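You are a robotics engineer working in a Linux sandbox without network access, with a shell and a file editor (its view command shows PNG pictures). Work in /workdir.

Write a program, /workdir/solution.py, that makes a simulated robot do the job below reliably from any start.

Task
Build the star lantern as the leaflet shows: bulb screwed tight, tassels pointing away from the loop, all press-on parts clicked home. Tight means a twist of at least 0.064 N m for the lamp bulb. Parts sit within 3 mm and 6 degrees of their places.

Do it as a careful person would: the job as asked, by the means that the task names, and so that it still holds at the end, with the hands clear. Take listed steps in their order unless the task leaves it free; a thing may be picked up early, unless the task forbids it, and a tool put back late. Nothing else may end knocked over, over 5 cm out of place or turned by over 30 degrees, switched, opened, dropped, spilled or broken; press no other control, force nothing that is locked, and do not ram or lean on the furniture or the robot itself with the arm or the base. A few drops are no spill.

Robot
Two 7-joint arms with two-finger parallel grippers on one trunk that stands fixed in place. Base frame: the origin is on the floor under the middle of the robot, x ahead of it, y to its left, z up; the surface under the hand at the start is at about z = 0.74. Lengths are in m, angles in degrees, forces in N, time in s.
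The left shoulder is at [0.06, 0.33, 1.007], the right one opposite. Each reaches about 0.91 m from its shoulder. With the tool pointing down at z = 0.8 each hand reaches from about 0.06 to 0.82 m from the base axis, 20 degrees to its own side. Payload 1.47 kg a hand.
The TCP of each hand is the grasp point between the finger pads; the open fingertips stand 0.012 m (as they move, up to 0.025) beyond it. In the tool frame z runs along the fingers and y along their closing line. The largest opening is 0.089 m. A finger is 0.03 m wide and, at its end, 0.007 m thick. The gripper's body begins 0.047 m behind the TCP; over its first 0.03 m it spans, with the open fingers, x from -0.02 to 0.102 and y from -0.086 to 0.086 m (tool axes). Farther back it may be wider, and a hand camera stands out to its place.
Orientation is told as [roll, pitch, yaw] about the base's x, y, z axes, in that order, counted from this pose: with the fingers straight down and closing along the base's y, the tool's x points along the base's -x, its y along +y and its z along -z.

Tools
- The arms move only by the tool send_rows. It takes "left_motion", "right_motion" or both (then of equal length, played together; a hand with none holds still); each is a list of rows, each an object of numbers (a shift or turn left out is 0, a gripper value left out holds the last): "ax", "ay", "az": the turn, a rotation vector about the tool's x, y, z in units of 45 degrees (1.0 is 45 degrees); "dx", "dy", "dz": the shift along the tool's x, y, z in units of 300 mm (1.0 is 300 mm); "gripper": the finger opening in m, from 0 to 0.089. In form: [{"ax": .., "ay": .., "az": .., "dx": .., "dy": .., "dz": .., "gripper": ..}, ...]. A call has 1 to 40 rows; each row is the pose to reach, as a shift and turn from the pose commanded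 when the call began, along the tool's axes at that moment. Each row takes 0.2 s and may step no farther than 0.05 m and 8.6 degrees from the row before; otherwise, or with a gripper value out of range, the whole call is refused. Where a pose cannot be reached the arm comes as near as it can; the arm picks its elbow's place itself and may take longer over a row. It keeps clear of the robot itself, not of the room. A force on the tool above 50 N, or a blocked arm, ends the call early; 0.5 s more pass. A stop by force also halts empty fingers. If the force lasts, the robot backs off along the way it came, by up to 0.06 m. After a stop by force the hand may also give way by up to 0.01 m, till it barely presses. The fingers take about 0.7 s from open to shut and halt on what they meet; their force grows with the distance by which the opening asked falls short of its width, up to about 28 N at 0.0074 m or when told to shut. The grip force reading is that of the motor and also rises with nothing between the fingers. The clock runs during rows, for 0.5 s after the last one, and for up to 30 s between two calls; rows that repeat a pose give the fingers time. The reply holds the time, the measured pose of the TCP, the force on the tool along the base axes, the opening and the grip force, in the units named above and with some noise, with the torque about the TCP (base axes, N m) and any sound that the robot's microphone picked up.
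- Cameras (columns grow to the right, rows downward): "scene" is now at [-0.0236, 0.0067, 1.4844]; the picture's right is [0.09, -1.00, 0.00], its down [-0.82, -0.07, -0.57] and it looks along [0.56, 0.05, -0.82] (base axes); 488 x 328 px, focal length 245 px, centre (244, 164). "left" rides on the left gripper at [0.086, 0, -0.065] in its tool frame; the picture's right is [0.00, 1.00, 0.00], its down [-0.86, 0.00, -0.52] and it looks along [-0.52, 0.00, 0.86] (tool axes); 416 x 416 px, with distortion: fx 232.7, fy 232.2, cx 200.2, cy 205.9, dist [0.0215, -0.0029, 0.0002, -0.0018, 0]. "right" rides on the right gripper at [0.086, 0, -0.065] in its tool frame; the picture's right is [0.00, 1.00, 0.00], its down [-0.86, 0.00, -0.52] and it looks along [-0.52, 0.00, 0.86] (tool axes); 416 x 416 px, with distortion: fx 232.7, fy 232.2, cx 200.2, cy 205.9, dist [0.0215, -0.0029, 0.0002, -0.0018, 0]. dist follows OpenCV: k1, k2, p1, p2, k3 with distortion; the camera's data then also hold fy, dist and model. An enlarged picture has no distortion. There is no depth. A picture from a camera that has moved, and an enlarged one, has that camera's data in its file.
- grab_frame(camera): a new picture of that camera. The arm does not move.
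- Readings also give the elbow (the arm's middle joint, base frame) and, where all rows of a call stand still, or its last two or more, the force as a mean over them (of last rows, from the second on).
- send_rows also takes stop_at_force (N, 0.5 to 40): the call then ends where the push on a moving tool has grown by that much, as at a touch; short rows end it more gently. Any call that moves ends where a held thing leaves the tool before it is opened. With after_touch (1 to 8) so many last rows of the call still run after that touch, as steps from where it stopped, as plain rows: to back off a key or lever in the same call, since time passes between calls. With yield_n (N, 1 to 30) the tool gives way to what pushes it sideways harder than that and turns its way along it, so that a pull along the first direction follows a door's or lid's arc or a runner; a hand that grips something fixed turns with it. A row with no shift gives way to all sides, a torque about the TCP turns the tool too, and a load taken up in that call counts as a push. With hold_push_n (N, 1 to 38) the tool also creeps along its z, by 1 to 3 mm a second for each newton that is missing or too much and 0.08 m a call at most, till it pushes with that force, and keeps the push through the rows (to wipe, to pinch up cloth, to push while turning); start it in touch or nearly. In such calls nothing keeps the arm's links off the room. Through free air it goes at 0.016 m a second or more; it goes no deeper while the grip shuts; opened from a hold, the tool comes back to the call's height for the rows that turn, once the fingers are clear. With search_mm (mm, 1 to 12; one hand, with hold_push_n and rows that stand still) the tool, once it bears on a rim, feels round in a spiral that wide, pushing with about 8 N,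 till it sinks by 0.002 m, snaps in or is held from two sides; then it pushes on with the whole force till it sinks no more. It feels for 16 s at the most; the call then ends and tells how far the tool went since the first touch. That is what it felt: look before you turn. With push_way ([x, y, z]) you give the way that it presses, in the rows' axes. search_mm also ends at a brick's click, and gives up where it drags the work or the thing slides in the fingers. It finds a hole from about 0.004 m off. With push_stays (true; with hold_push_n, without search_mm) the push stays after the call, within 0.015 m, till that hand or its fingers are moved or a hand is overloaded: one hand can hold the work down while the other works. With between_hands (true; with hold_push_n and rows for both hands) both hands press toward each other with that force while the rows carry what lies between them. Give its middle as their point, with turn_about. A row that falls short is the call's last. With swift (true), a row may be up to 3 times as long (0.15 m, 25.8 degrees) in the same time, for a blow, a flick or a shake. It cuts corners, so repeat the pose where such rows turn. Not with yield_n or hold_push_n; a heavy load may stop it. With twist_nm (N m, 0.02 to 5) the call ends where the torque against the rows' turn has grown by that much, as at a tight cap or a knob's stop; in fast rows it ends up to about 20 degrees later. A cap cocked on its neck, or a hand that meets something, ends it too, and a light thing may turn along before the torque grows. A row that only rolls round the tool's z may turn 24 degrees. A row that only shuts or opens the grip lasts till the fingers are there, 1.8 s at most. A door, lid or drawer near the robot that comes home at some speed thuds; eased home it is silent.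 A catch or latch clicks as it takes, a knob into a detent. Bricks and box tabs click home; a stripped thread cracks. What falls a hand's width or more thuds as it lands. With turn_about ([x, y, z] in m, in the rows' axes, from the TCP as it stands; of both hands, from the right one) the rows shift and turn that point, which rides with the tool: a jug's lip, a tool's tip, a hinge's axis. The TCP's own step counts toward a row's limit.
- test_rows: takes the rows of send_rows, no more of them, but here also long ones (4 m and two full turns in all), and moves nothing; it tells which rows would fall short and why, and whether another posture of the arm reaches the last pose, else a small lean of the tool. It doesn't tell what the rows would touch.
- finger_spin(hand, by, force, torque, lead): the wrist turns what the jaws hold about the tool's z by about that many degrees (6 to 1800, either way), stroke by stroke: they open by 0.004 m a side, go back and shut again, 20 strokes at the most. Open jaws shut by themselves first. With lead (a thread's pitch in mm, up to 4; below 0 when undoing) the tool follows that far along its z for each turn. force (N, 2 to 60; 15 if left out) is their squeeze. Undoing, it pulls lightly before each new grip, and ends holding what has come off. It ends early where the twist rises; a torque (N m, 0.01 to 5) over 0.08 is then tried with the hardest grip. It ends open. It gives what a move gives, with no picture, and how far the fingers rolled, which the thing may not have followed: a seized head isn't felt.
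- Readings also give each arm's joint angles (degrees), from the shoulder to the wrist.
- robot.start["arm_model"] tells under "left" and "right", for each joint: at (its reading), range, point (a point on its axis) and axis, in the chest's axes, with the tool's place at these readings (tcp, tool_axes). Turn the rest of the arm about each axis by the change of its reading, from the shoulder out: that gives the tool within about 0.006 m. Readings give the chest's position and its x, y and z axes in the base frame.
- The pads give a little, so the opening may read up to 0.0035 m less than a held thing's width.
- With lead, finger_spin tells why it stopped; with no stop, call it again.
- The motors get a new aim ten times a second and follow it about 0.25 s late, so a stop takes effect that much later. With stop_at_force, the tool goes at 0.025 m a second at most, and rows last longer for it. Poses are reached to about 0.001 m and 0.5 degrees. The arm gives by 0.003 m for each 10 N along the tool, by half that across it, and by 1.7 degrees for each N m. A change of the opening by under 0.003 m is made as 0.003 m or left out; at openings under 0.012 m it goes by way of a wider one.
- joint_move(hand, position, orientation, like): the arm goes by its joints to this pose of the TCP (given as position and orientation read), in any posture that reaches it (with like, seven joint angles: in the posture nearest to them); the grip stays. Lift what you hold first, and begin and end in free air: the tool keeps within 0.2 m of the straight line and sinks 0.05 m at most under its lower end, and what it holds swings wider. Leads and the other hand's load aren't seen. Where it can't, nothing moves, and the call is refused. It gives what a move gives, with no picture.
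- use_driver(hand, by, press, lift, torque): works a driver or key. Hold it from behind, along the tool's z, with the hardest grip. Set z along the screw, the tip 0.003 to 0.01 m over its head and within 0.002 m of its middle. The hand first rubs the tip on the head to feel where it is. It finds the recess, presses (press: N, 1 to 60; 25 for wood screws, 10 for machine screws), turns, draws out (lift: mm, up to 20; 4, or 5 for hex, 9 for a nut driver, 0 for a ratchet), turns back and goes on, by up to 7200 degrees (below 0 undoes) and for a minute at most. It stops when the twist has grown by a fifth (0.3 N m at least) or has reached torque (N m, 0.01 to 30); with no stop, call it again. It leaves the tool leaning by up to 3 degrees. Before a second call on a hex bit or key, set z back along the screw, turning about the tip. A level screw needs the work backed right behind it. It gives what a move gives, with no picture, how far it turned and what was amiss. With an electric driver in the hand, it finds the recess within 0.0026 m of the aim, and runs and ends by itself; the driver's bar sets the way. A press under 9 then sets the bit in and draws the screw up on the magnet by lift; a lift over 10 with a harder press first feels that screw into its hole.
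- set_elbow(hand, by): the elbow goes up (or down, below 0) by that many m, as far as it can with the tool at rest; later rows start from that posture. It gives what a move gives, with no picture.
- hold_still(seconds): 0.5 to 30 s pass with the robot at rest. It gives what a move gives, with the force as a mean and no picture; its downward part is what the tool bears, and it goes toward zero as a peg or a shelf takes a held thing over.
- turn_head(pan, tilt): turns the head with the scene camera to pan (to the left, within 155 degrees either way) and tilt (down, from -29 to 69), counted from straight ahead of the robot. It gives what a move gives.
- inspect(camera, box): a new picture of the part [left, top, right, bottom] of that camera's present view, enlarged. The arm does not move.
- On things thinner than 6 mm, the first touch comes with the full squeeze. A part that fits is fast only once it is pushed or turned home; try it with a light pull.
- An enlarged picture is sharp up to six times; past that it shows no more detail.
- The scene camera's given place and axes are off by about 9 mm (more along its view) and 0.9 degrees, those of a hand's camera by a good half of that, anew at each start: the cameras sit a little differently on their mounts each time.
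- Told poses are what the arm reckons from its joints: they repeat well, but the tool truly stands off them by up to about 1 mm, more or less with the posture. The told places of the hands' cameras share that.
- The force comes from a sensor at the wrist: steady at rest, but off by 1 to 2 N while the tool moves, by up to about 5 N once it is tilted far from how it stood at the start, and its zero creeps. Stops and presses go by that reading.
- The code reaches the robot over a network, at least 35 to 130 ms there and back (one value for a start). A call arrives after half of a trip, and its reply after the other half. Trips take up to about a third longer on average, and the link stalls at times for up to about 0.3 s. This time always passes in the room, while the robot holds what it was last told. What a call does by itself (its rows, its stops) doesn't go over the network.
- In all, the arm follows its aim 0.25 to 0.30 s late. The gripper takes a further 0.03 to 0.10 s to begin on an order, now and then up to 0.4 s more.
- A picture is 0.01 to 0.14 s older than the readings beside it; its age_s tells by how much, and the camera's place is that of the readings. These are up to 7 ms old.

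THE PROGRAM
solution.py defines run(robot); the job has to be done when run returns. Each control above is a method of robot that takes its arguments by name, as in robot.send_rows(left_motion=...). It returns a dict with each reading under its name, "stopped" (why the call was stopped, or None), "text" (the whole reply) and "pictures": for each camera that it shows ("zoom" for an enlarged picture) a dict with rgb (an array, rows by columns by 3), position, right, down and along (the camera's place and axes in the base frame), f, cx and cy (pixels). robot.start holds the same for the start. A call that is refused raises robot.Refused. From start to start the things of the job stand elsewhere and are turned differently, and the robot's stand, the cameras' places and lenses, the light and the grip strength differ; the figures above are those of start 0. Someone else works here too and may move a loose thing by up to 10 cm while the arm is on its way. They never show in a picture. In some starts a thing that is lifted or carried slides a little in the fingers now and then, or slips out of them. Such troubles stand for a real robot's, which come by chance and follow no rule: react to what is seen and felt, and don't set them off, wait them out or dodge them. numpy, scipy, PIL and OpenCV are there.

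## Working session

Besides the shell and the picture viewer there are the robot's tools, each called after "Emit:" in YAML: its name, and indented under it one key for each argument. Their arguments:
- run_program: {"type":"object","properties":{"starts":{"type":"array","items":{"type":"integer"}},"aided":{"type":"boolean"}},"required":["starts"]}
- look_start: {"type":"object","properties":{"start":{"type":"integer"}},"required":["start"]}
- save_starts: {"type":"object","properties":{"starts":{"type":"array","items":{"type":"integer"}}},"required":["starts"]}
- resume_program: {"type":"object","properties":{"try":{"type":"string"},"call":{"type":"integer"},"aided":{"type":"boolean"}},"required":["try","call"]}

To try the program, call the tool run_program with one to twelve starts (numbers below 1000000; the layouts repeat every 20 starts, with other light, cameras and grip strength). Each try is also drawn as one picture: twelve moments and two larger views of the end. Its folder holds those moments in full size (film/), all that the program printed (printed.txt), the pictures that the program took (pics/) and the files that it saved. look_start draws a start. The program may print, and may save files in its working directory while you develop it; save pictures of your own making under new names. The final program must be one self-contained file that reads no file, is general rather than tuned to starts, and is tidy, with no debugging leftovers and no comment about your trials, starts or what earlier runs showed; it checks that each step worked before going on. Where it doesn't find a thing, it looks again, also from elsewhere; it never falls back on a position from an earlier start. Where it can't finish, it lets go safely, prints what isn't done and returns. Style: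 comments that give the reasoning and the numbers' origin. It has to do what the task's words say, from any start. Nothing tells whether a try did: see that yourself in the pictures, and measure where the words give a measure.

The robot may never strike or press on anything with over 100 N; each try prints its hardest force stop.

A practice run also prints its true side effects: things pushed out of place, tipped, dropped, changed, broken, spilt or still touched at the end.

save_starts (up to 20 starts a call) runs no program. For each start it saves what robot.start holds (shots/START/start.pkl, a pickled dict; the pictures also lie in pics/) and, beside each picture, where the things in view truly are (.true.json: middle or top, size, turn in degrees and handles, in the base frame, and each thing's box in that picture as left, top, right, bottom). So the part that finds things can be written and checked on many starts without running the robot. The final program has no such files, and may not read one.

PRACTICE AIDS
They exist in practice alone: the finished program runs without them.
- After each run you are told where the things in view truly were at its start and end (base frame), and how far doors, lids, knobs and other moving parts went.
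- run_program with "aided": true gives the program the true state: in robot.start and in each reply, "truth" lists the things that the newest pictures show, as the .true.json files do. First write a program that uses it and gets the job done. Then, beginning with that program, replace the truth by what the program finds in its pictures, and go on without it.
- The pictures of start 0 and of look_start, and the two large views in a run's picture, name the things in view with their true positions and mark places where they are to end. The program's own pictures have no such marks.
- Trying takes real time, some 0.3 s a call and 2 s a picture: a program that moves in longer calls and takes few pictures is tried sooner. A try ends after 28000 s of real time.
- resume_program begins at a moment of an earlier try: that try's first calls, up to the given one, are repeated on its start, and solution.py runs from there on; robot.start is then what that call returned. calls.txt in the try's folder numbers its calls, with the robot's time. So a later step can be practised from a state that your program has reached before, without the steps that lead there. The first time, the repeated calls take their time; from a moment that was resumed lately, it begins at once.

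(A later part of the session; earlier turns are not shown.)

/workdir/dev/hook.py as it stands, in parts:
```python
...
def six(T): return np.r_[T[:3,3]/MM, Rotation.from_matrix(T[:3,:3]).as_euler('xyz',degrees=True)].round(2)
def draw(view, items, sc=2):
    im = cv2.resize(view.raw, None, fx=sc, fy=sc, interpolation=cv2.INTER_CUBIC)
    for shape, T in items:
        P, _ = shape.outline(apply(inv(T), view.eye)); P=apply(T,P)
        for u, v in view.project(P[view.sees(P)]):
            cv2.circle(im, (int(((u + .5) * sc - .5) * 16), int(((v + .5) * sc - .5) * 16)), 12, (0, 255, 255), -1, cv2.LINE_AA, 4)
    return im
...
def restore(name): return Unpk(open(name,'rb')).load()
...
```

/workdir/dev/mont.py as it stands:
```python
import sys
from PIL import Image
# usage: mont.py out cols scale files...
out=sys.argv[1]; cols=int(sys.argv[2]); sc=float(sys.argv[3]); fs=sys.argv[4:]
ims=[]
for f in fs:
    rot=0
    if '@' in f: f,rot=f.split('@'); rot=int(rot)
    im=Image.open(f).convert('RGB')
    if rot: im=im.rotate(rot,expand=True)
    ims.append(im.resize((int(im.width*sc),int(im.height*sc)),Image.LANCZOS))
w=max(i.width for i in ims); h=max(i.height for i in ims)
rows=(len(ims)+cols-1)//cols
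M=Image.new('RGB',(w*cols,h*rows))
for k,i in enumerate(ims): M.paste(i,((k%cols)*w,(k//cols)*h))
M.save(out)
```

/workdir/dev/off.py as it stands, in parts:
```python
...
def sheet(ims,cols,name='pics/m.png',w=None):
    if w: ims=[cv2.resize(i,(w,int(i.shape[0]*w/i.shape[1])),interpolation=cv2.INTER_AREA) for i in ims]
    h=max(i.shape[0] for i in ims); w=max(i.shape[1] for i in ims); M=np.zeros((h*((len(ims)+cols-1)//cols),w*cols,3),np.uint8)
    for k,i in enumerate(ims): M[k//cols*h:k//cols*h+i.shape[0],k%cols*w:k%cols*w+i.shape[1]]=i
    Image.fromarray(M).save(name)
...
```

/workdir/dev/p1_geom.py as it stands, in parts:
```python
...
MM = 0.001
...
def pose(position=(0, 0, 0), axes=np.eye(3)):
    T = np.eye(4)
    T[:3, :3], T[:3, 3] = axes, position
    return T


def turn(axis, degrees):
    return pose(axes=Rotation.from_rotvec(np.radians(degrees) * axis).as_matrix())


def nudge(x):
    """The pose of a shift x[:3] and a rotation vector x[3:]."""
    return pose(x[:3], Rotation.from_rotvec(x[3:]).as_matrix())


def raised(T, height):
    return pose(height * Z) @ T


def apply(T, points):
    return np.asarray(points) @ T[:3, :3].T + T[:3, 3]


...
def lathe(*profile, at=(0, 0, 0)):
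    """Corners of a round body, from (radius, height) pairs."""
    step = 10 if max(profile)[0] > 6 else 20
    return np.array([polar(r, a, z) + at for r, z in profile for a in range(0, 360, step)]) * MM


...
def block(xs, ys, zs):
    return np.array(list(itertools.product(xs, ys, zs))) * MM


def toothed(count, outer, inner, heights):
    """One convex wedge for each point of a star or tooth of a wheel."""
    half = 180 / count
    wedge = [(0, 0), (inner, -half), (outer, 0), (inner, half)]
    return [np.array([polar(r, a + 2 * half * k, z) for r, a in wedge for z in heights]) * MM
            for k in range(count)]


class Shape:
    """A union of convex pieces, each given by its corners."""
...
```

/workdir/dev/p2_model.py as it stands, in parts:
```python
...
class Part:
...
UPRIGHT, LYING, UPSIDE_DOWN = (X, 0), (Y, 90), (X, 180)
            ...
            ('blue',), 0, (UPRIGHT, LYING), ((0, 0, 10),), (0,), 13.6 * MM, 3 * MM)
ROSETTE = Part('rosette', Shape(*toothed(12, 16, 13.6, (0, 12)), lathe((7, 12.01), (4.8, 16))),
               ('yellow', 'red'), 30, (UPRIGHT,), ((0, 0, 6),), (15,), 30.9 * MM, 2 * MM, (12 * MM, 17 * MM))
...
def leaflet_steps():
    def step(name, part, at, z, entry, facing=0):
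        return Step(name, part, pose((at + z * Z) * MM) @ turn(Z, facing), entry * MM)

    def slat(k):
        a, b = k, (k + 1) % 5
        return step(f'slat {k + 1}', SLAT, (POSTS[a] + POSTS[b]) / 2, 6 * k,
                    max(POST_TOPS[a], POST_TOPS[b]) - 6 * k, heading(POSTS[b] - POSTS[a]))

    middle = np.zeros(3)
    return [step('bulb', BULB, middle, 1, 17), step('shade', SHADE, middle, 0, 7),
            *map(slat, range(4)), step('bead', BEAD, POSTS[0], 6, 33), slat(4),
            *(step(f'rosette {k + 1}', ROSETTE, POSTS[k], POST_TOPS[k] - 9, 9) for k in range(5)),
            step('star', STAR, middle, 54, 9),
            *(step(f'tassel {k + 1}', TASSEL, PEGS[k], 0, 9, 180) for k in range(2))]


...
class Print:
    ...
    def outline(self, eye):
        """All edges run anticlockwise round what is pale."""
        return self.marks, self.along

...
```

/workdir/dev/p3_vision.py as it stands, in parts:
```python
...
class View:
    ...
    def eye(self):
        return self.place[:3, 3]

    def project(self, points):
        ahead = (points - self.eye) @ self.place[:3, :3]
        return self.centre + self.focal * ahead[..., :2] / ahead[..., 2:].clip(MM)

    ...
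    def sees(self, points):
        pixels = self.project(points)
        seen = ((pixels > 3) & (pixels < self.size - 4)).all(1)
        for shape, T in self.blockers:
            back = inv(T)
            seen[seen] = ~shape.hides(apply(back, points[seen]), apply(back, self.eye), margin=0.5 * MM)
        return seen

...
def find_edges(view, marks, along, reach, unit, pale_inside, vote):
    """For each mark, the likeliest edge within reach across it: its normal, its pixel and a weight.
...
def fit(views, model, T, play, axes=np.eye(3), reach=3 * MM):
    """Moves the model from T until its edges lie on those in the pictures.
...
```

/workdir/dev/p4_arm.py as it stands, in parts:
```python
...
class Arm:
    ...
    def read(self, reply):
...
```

View /workdir/pics/m.png

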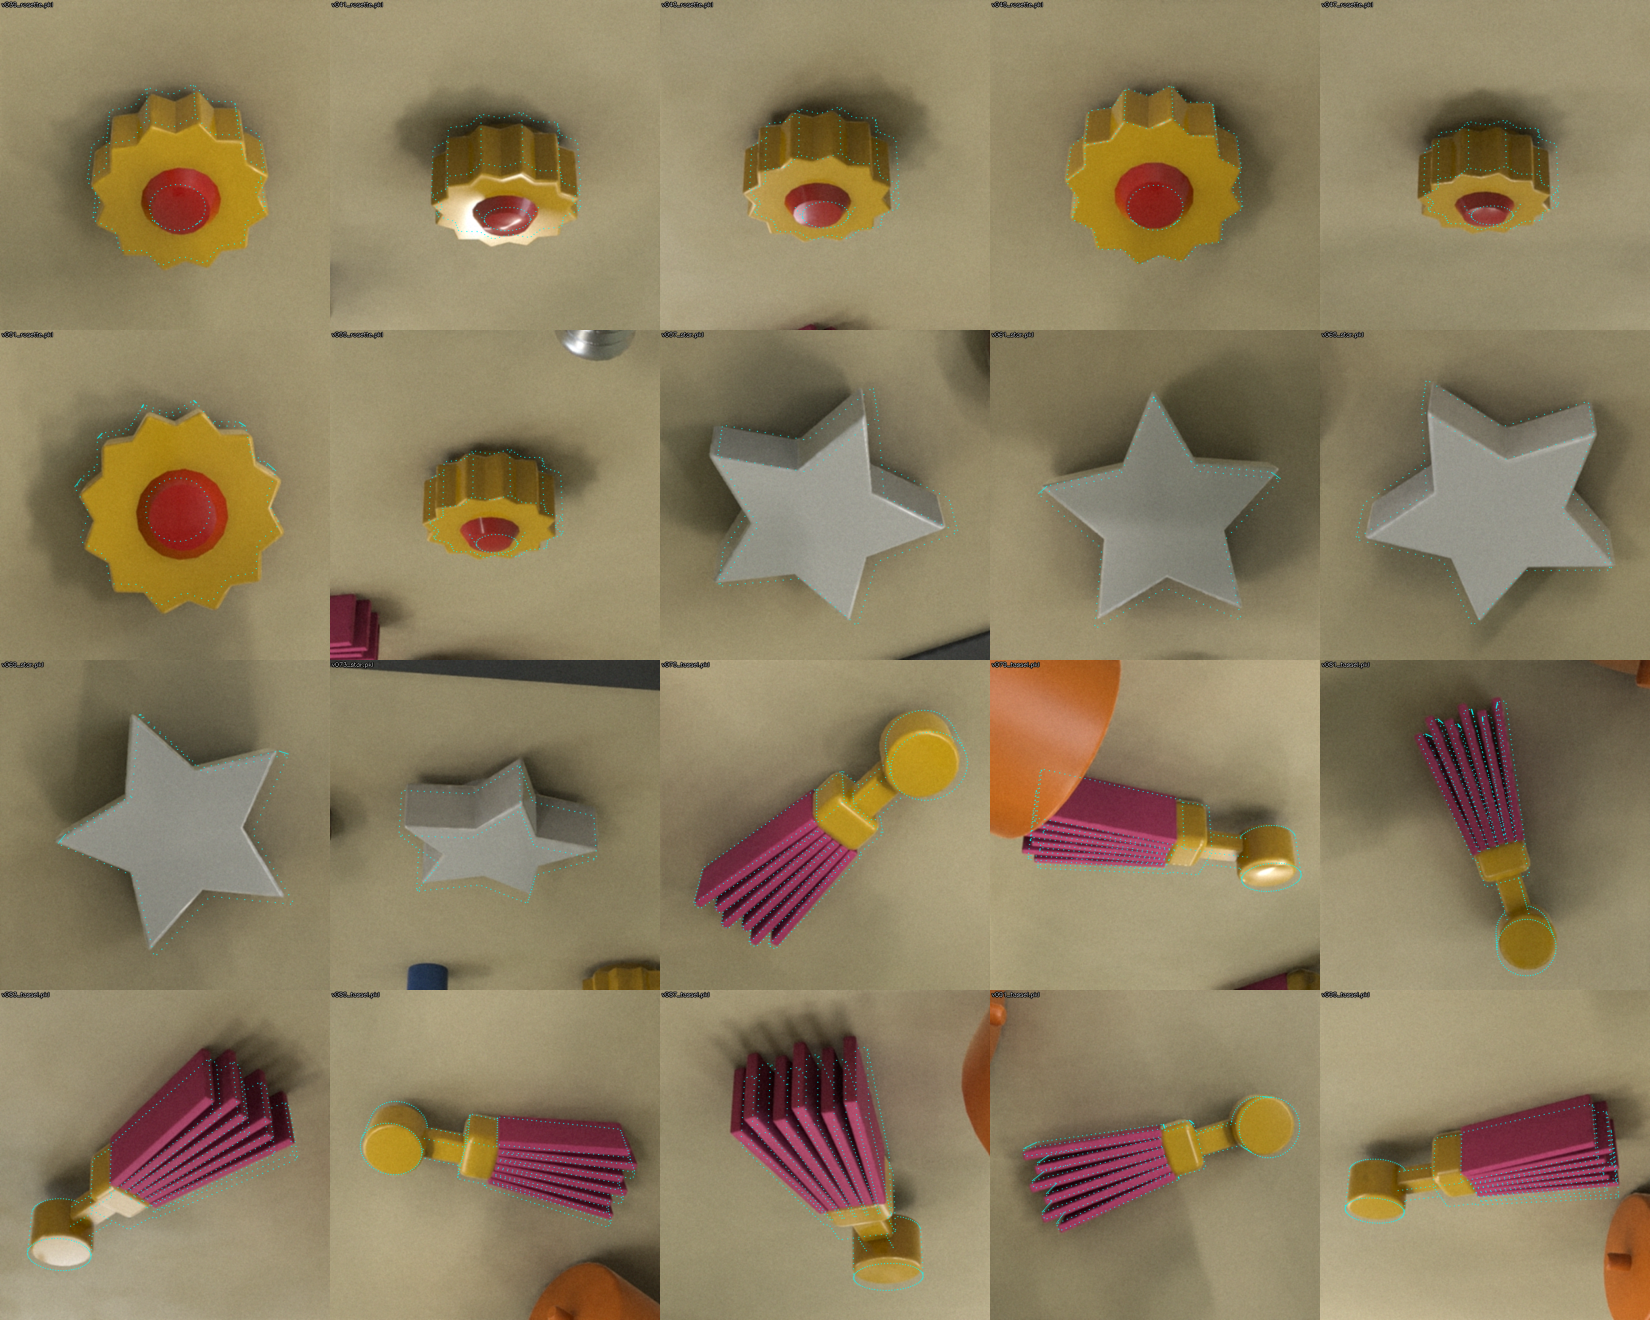

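```bash
cd /workdir; cat > dev/shapefit.py <<'E'
exec(open('/workdir/dev/off.py').read())
from scipy.spatial import cKDTree
def make(name,p):
    if name=='rosette': return Shape(*toothed(12,p[0],p[1],(p[2],p[3])),lathe((p[4],p[3]+.01),(p[5],16)))
    if name=='star': return Shape(*toothed(5,p[0],p[1],(p[2],14)))
    if name=='tassel': return Shape(lathe((p[0],0),(p[0],p[1]-.5),(p[0]-.5,p[1])),block((8,p[2]),(-p[3],p[3]),(p[4],p[5])),block((p[2]+.1,p[6]),(-p[7],p[7]),(-5.5,p[8])),
        *(apply(pose(np.array([30,p[9]*k,0])*MM)@turn(Z,p[10]*k),block((0,l),(-p[11],p[11]),(p[12],p[13]))) for k,l in zip(np.arange(-2.5,3),(p[14],p[15])*3)))
P0={'rosette':[16,13.6,1,12.5,7,4.8],'star':[24,12.2,2.5],'tassel':[9,13.2,21,3.5,2.5,9,31.2,7,11,2.75,3.1,1.2,-5.5,11,43,40]}
name=sys.argv[1]; p=np.array(P0[name],float)
data=[restore(f) for f in sorted(glob.glob(f'runs/029_start1/v*_{name}.pkl'))]; views=[d[0] for d in data]; T=data[0][1][0][1]
T,sc=fit(views,make(name,p),T,(3,3,3,1,1,3)); print(six(T),sc)
n=len(p); x=np.r_[p,np.zeros(6+3*len(views))]
def poses(x): return [pose(x[n+6+3*k:n+9+3*k]*MM)@T@nudge(np.r_[x[n:n+3]*MM,np.radians(x[n+3:n+6])]) for k in range(len(views))]
for it in range(4):
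    S=make(name,x[:n]); E=[]
    for v,U in zip(views,poses(x)):
        if it==0: U,_=fit([v],S,U,(1,1,1,.1,.1,.1),reach=1.5*MM)
        m,al=S.outline(apply(inv(U),v.eye)); m=apply(U,m); s=v.sees(m); sc=v.focal/norm(U[:3,3]-v.eye)*MM
        nr,e,w=find_edges(v,m[s],al[s]@U[:3,:3].T,3,0.25*sc,False,False); E.append((nr[w>.5],e[w>.5],sc))
    def res(x):
        S=make(name,x[:n]); r=[]
        for v,U,(nr,e,sc) in zip(views,poses(x),E):
            m,al=S.outline(apply(inv(U),v.eye)); px=v.project(apply(U,m)); t=v.project(apply(U,m+1e-4*al))-px; t/=norm(t,axis=1,keepdims=True); no=t[:,::-1]*[1,-1]
            f=lambda a:np.c_[a[:,0]**2-a[:,1]**2,2*a[:,0]*a[:,1]]*sc*2
            i=cKDTree(np.c_[px,f(no)]).query(np.c_[e,f(nr)])[1]
            r.append(((e-px[i])*no[i]).sum(1)*np.sign((no[i]*nr).sum(1))/sc/0.1)
        return np.r_[np.hstack(r),x[n+6:]/0.5,(x[:n]-p)/2]
    for k in range(4):
        r=res(x); J=np.array([(res(x+0.02*e)-res(x-0.02*e)).clip(-1,1)/0.04 for e in np.eye(len(x))]).T
        w=1/(1+(r/2)**2); w[-(len(x)-6):]=1
        x=x-np.linalg.solve(J.T@(J*w[:,None])+1e-3*np.eye(len(x)),J.T@(w*r))
    print(x[:n],six(T@nudge(np.r_[x[n:n+3]*MM,np.radians(x[n+3:n+6])])),np.median(abs(r))*0.1)
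print(x[n+6:].reshape(-1,3).T)
S=make(name,x[:n]); sheet([draw(v,[(S,U)],2) for v,U in zip(views,poses(x))][:8],4,f'pics/fit_{name}.png',w=450)
E
python dev/shapefit.py rosette & python dev/shapefit.py star > /tmp/star.txt; wait; cat /tmp/star.txt; python dev/shapefit.py tassel
```

```text
[ 497.42 -350.04  741.39    0.03   -0.59   16.89] 0.3927100351182644
[15.85 13.48  1.11 12.76  6.94  5.  ] [ 497.29 -350.26  741.25   -0.05   -0.4    16.39] 0.06635653410454766
[15.82 13.47  1.07 12.76  6.88  4.99] [ 497.3  -350.28  741.32   -0.1    -0.42   16.27] 0.06343919115119744
[15.81 13.47  1.07 12.76  6.87  4.99] [ 497.3  -350.28  741.34   -0.1    -0.43   16.24] 0.06275758038065868
[15.81 13.47  1.06 12.77  6.87  4.99] [ 497.29 -350.28  741.35   -0.11   -0.43   16.23] 0.06332756376708606
[[ 0.44  0.35 -0.44  0.08  0.25  0.13 -0.81]
 [-0.54  0.32  0.03 -0.23  0.62 -0.1  -0.1 ]
 [ 0.06  0.05 -0.47  0.27 -0.33  0.77 -0.35]]
[ 628.4  -263.12  738.71   -0.44   -0.12   10.84] 0.5260885083224143
[23.83 12.05  2.73] [ 628.35 -263.09  738.67   -0.13   -0.23   10.72] 0.058049351923570615
[23.8  12.03  2.74] [ 628.28 -263.1   738.87   -0.14   -0.19   10.71] 0.057251553472197736
[23.77 12.02  2.75] [ 628.16 -263.03  738.98   -0.15   -0.2    10.71] 0.060540455434184674
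[23.8  12.03  2.74] [ 628.41 -263.1   738.81   -0.15   -0.19   10.7 ] 0.05856254651175459
[[ 0.43  0.16 -0.04 -0.04 -0.67]
 [ 0.22  0.05 -0.13 -0.13  0.01]
 [-0.27  1.12 -0.03 -0.37 -0.45]]
[ 383.33 -432.61  744.79    0.55   -1.14    1.3 ] 0.3257923594059367
[ 8.95 13.19 21.03  3.65  2.24  8.67 31.2   7.03 10.67  2.73  3.13  1.26 -5.48 11.02 43.01 39.95] [ 383.49 -432.36  744.85    0.63   -0.92    1.34] 0.15132415845724023
[ 8.92 13.07 21.    3.82  2.    8.66 31.2   7.04 10.38  2.74  3.12  1.26 -5.33 10.91 43.   39.93] [ 383.46 -432.48  745.02    0.56   -0.72    1.37] 0.12175307366329396
[ 8.92 12.88 21.03  3.88  1.76  8.5  31.27  7.11 10.23  2.73  3.14  1.26 -5.12 10.9  43.12 39.99] [ 383.34 -432.63  745.13    0.47   -0.5     1.39] 0.11001859856983867
[ 8.94 12.68 21.07  3.91  1.68  8.41 31.2   7.16 10.15  2.73  3.15  1.26 -4.99 10.94 43.18 40.01] [ 383.43 -432.55  745.17    0.42   -0.34    1.39] 0.10443907491407392
[[ 0.03  0.6  -0.16 -1.   -0.62  1.25 -0.2  -0.5 ]
 [-0.28 -0.2  -0.13 -0.07  0.46  0.57 -0.08 -0.47]
 [-0.58  0.75  0.58  0.35 -0.15 -0.7   0.39  0.28]]
```

```bash
cd /workdir; python - <<'E'
s=open('dev/p2_model.py').read()
a=s.index("ROSETTE = Part("); b=s.index("PARTS = ")
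new='''ROSETTE = Part('rosette', Shape(*toothed(12, 15.8, 13.5, (2.4, 14.1)), lathe((13, 0), (13, 2.39)),
                                lathe((6.9, 14.11), (5, 17.3))),
               ('yellow', 'red'), 30, (UPRIGHT,), ((0, 0, 8),), (15,), 30 * MM, 2 * MM, (16 * MM, 0))
STAR = Part('star', Shape(*toothed(5, 23.8, 12, (1.5, 12.8)), lathe((7, 0), (7, 1.49))),
            ('white',), 72, (UPRIGHT,), ((7.4, 0, 7),), (0, 180), 45.6 * MM, 2 * MM, (14 * MM, 0))
TASSEL = Part('tassel', Shape(lathe((8.9, 0), (8.9, 12.2), (8.4, 12.7)), block((8, 21), (-3.9, 3.9), (1.7, 8.4)),
                              block((21.1, 31.2), (-7.1, 7.1), (-5, 10.2)),
                              *(apply(pose(np.array([30, 2.73 * k, 0]) * MM) @ turn(Z, 3.15 * k),
                                      block((0, length), (-1.25, 1.25), (-5, 11)))
                                for k, length in zip(np.arange(-2.5, 3), (43, 40) * 3))),
              ('yellow', 'magenta'), 360, (UPRIGHT,), ((0, 0, 7),), (0, 180), 18 * MM, 2 * MM, (13 * MM, 0))
'''
open('dev/p2_model.py','w').write(s[:a]+new+s[b:])
E
cat > dev/t2.py <<'E'
exec(open('/workdir/dev/off.py').read())
for f in sorted(glob.glob('runs/027_start1/v*_check.pkl')):
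    v,((m,T),)=restore(f); U,sc=fit([v],ROSETTE.shape,raised(T,-2.5*MM),(0.1,0.1,2,.5,.5,3)); print(f,six(inv(T)@U),sc)
for f in sorted(glob.glob('runs/027_start1/v*_held.pkl')):
    v,((m,T),)=restore(f); tool=v.blockers[0][1]; U=raised(T,-2*MM)
    for k in range(2): U,sc=fit([v],ROSETTE.shape,U,(2,2,2,2,2,2),reach=3*MM/(k+1))
    print(f,six(inv(tool)@U)[:3],six(inv(tool)@T)[:3],sc)
E
python dev/t2.py
```

```text
runs/027_start1/v236_check.pkl [ 0.02  0.   -2.1   0.21 -0.1   0.12] 0.8855523834961814
runs/027_start1/v258_check.pkl [-0.03 -0.02 -1.95  0.1   0.05  0.4 ] 0.8809330729817105
runs/027_start1/v275_check.pkl [ 0.01 -0.02 -2.04  0.11 -0.01  0.35] 0.8619534599343972
runs/027_start1/v309_check.pkl [-0.01  0.03 -2.04 -0.1   0.04 -0.32] 0.8582211002259549
runs/027_start1/v334_check.pkl [ 0.   -0.01 -1.87  0.11  0.06  0.18] 0.877450612480835
runs/027_start1/v225_held.pkl [-1.02 -1.31 31.48] [-1.14 -1.23 29.46] 0.7516381375719564
runs/027_start1/v249_held.pkl [ 0.94 -1.4  31.04] [ 0.01 -1.37 29.99] 0.7701463064667232
runs/027_start1/v269_held.pkl [ 2.15 -1.84 27.52] [ 0.61 -1.75 26.68] 0.7059701638998497
runs/027_start1/v288_held.pkl [ 2.34 -0.67 29.47] [ 1.52 -0.74 28.24] 0.7590671604368919
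runs/027_start1/v325_held.pkl [-13.28  -1.93  29.5 ] [-14.15  -1.86  28.53] 0.7514290486913912
```

View /workdir/pics/fit_tassel.png

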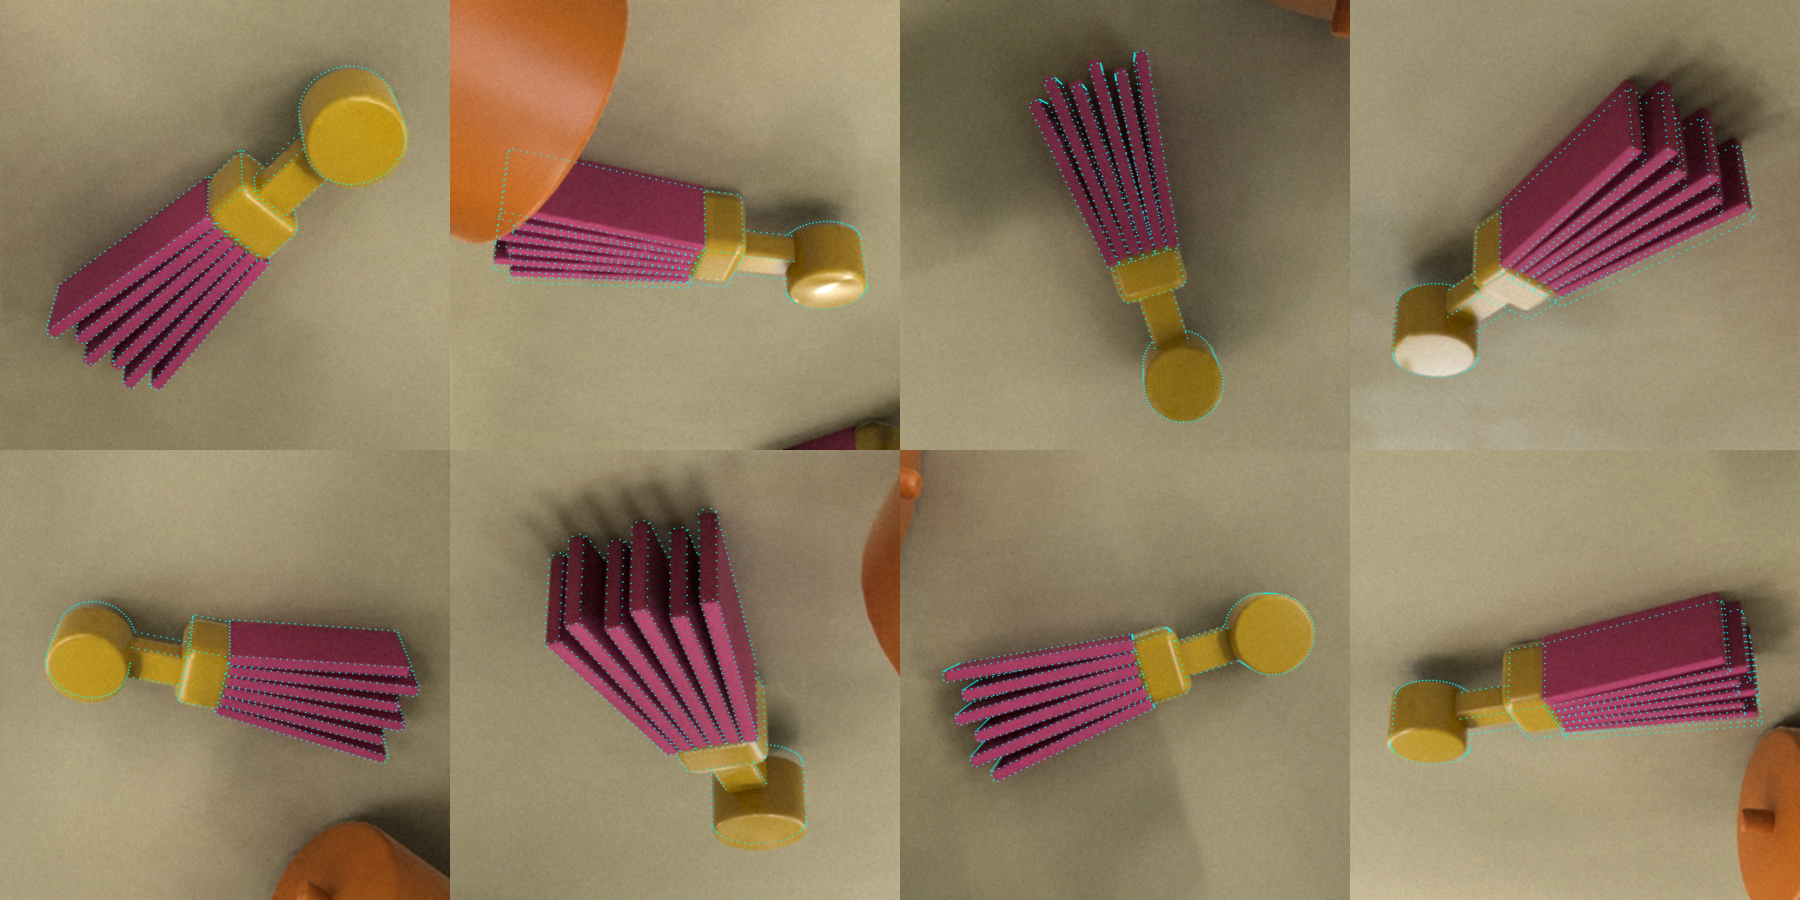

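```bash
cd /workdir; sed -i "s/'tassel':\[.*\]}/'tassel':[9,13,21,3.9,1,7.5,31.2,7.1,9.5,2.73,3.15,1.25,-6,10,43,40]}/; s/(-5.5,p\[8\])/(p[12],p[8])/" dev/shapefit.py; python dev/shapefit.py tassel
```

```text
[ 383.44 -432.67  745.34    0.35   -1.44    1.39] 0.3374027677787692
[ 8.92 13.02 21.03  3.94  1.07  7.53 31.2   7.21  9.32  2.74  3.14  1.27 -6.16  9.92 42.96 39.79] [ 383.36 -432.46  745.45    0.41   -1.13    1.4 ] 0.12983986114491752
[ 8.89 13.15 20.97  3.96  1.11  7.6  31.2   7.26  9.38  2.73  3.16  1.28 -5.92 10.07 43.   39.77] [ 383.45 -432.63  745.55    0.35   -0.87    1.42] 0.10649316830032252
[ 8.89 13.21 20.9   3.94  1.07  7.56 31.2   7.31  9.3   2.73  3.17  1.28 -5.76 10.09 43.03 39.79] [ 383.41 -432.86  745.38    0.29   -0.76    1.44] 0.10045362083601768
[ 8.87 13.3  20.86  3.94  1.    7.59 31.2   7.33  9.25  2.73  3.18  1.27 -5.6  10.1  43.07 39.83] [ 383.49 -432.75  745.5     0.22   -0.7     1.45] 0.09993378640015287
[[-0.07  0.68 -0.04 -0.49 -0.48  1.31 -0.17 -0.37]
 [-0.21 -0.06  0.02 -0.55  0.41  0.66  0.11 -0.39]
 [-0.32  0.26  0.18  0.03 -0.19 -0.45 -0.01  0.46]]
```

View /workdir/pics/fit_tassel.png

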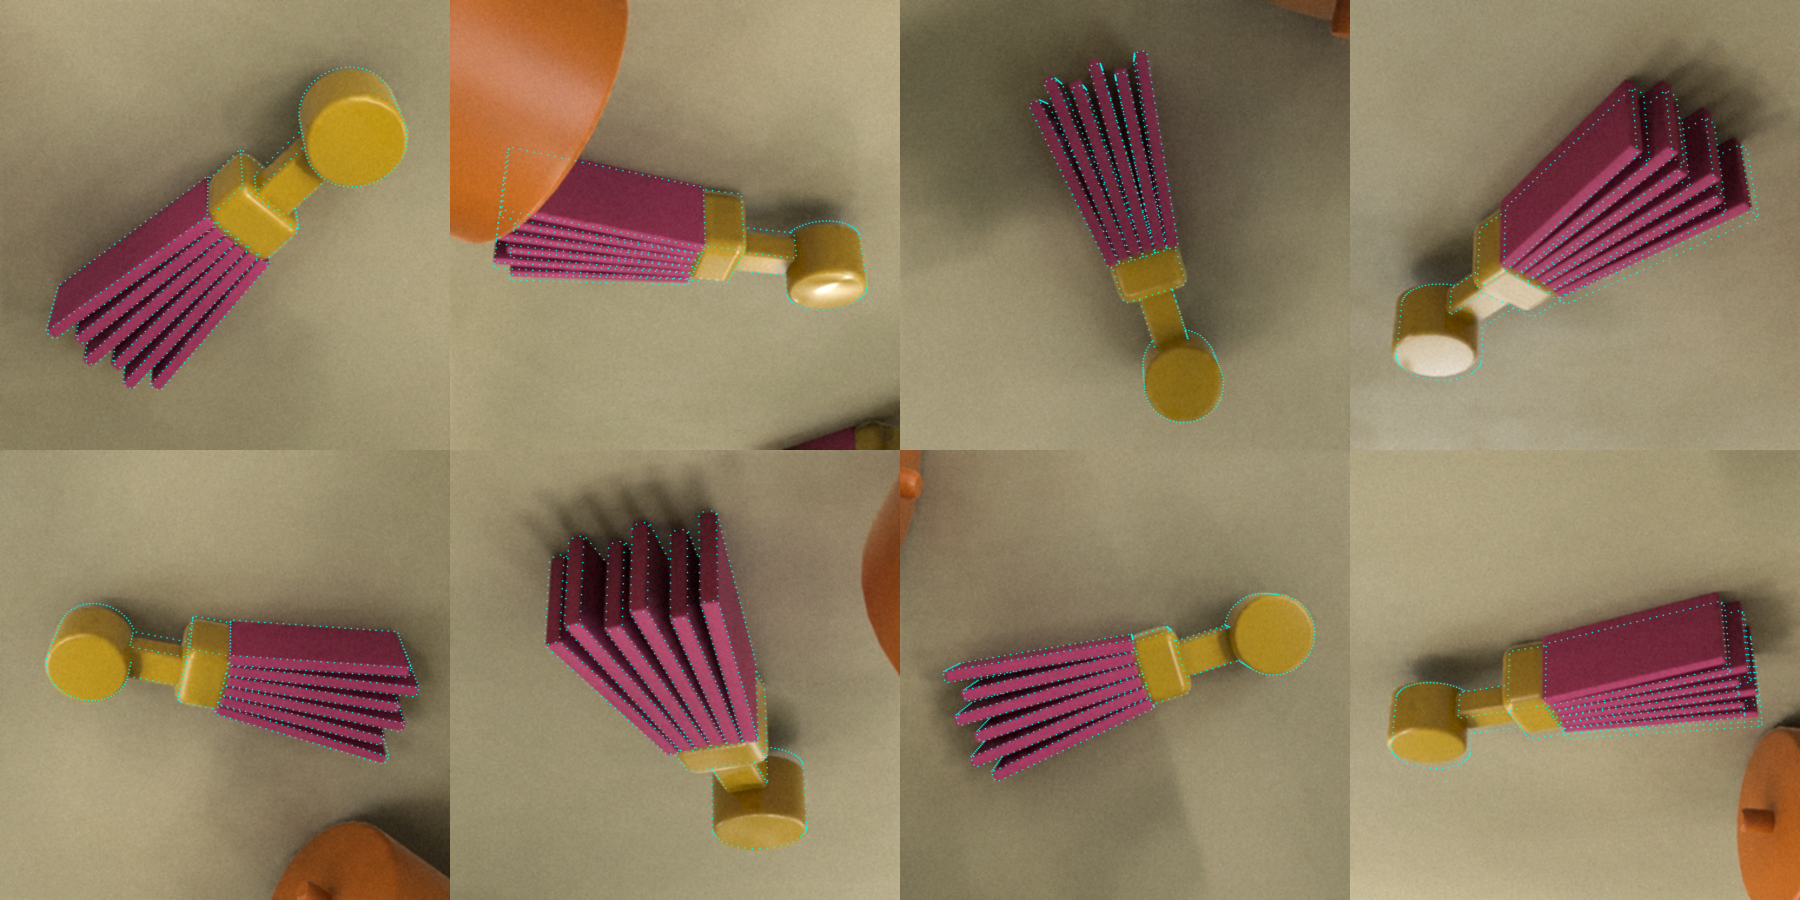

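```bash
cd /workdir; python - <<'E'
s=open('dev/p2_model.py').read()
s=s.replace("lathe((8.9, 0), (8.9, 12.2), (8.4, 12.7)), block((8, 21), (-3.9, 3.9), (1.7, 8.4))","lathe((8.9, 0), (8.9, 12.5), (8.4, 13)), block((8, 21), (-3.9, 3.9), (1, 7.5))")
s=s.replace("(-7.1, 7.1), (-5, 10.2))","(-7.2, 7.2), (-5.8, 9.3))").replace("(-1.25, 1.25), (-5, 11))","(-1.25, 1.25), (-5.8, 10))")
s=s.replace("POST_TOPS[k] - 9, 9)","POST_TOPS[k] - 8, 8)")
open('dev/p2_model.py','w').write(s)
E
grep finger_spin runs/023_start1/calls.log | cut -c1-400; grep -rh -i "twist" runs/01[1-4]*/printed.txt | cut -c1-420 | head -6; ls pics | head -50; ls runs/002_start0/pics runs/003_start0/pics | head -30
```

```text
62 127.0 finger_spin right [518.8 -49.2 802.7] [0.2, 0.1, 89.9] F[0.2, -0.1, -0.2] T[0.04, 0.02, 0.01] gap 0.0377    360.0
63 161.2 finger_spin right [518.  -49.4 800.1] [0.5, 0.3, 159.3] F[0.3, -0.1, -0.1] T[0.02, 0.04, 0.01] gap 0.0377  the twist at the wrist rose to the torque asked for  318.0
spin 117.7 [0.5178, 0.1004, 0.8002] [0.0, -0.6, -151.9] F [0.2, 0.0, -0.2] T [0.01, 0.02, -0.01] gap 0.0377 0.0 the twist at the wrist rose to the torque asked for
    > stopped: the twist at the wrist rose to the torque asked for
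spin 129.2 [0.5179, 0.1004, 0.8003] [-0.1, -0.6, -153.0] F [0.0, 0.2, -0.3] T [-0.02, -0.01, -0.01] gap 0.0377 0.1 the twist at the wrist rose to the torque asked for
    > stopped: the twist at the wrist rose to the torque asked for
spin 141.3 [0.5179, 0.1004, 0.8004] [-0.2, -0.6, -154.8] F [-0.3, -0.1, -0.3] T [0.02, -0.04, 0.0] gap 0.0377 0.0 the twist at the wrist rose to the torque asked for
    > stopped: the twist at the wrist rose to the torque asked for
a.png
fit_rosette.png
fit_star.png
fit_tassel.png
m.png
m2.png
s0.png
s1.png
s2.png
s3.png
s4.png
s5.png
s6.png
s7.png
s8.png
s9.png
runs/002_start0/pics:
000_left.json
000_left.png
000_right.json
000_right.png
000_scene.json
000_scene.png

runs/003_start0/pics:
000_left.json
000_left.png
000_right.json
000_right.png
000_scene.json
000_scene.png
001_zoom.json
001_zoom.png
002_zoom.json
002_zoom.png
003_zoom.json
003_zoom.png
004_zoom.json
004_zoom.png
005_zoom.json
005_zoom.png
006_zoom.json
006_zoom.png
```

```bash
cd /workdir; python dev/mont.py pics/m.png 4 0.7 runs/003_start0/pics/00[1-8]_zoom.png 2>&1 | tail -1; ls runs/003_start0/pics | grep -c png
```

```text
9
```

View /workdir/pics/m.png

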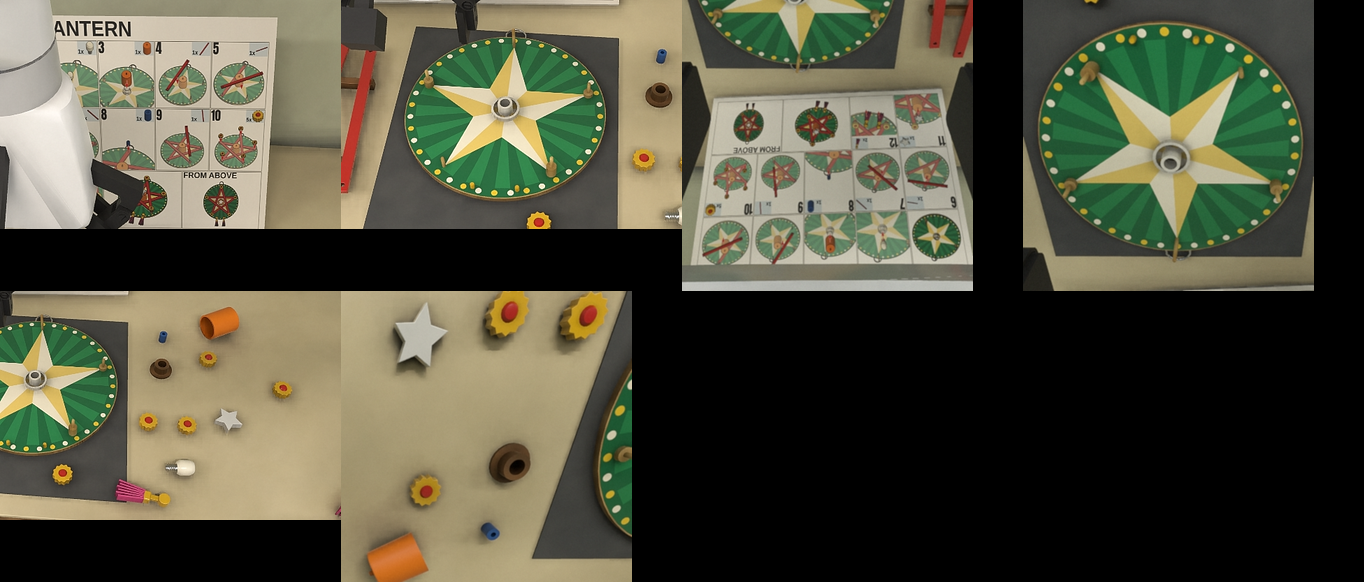

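View /workdir/start0/pics/000_scene.png

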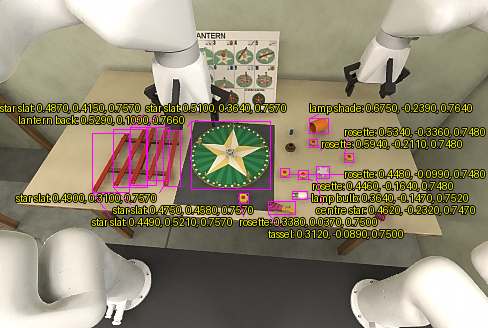

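```bash
cd /workdir; python dev/mont.py pics/m.png 6 0.55 runs/005_start0/pics/*_zoom.png 2>&1 | tail -1; ls runs/005_start0/pics | grep png | tr '\n' ' '
```

```text
000_left.png 000_right.png 000_scene.png 002_left.png 004_scene.png 005_zoom.png 006_zoom.png 007_zoom.png 008_zoom.png 009_zoom.png 010_zoom.png 011_zoom.png 012_zoom.png 013_zoom.png 
```

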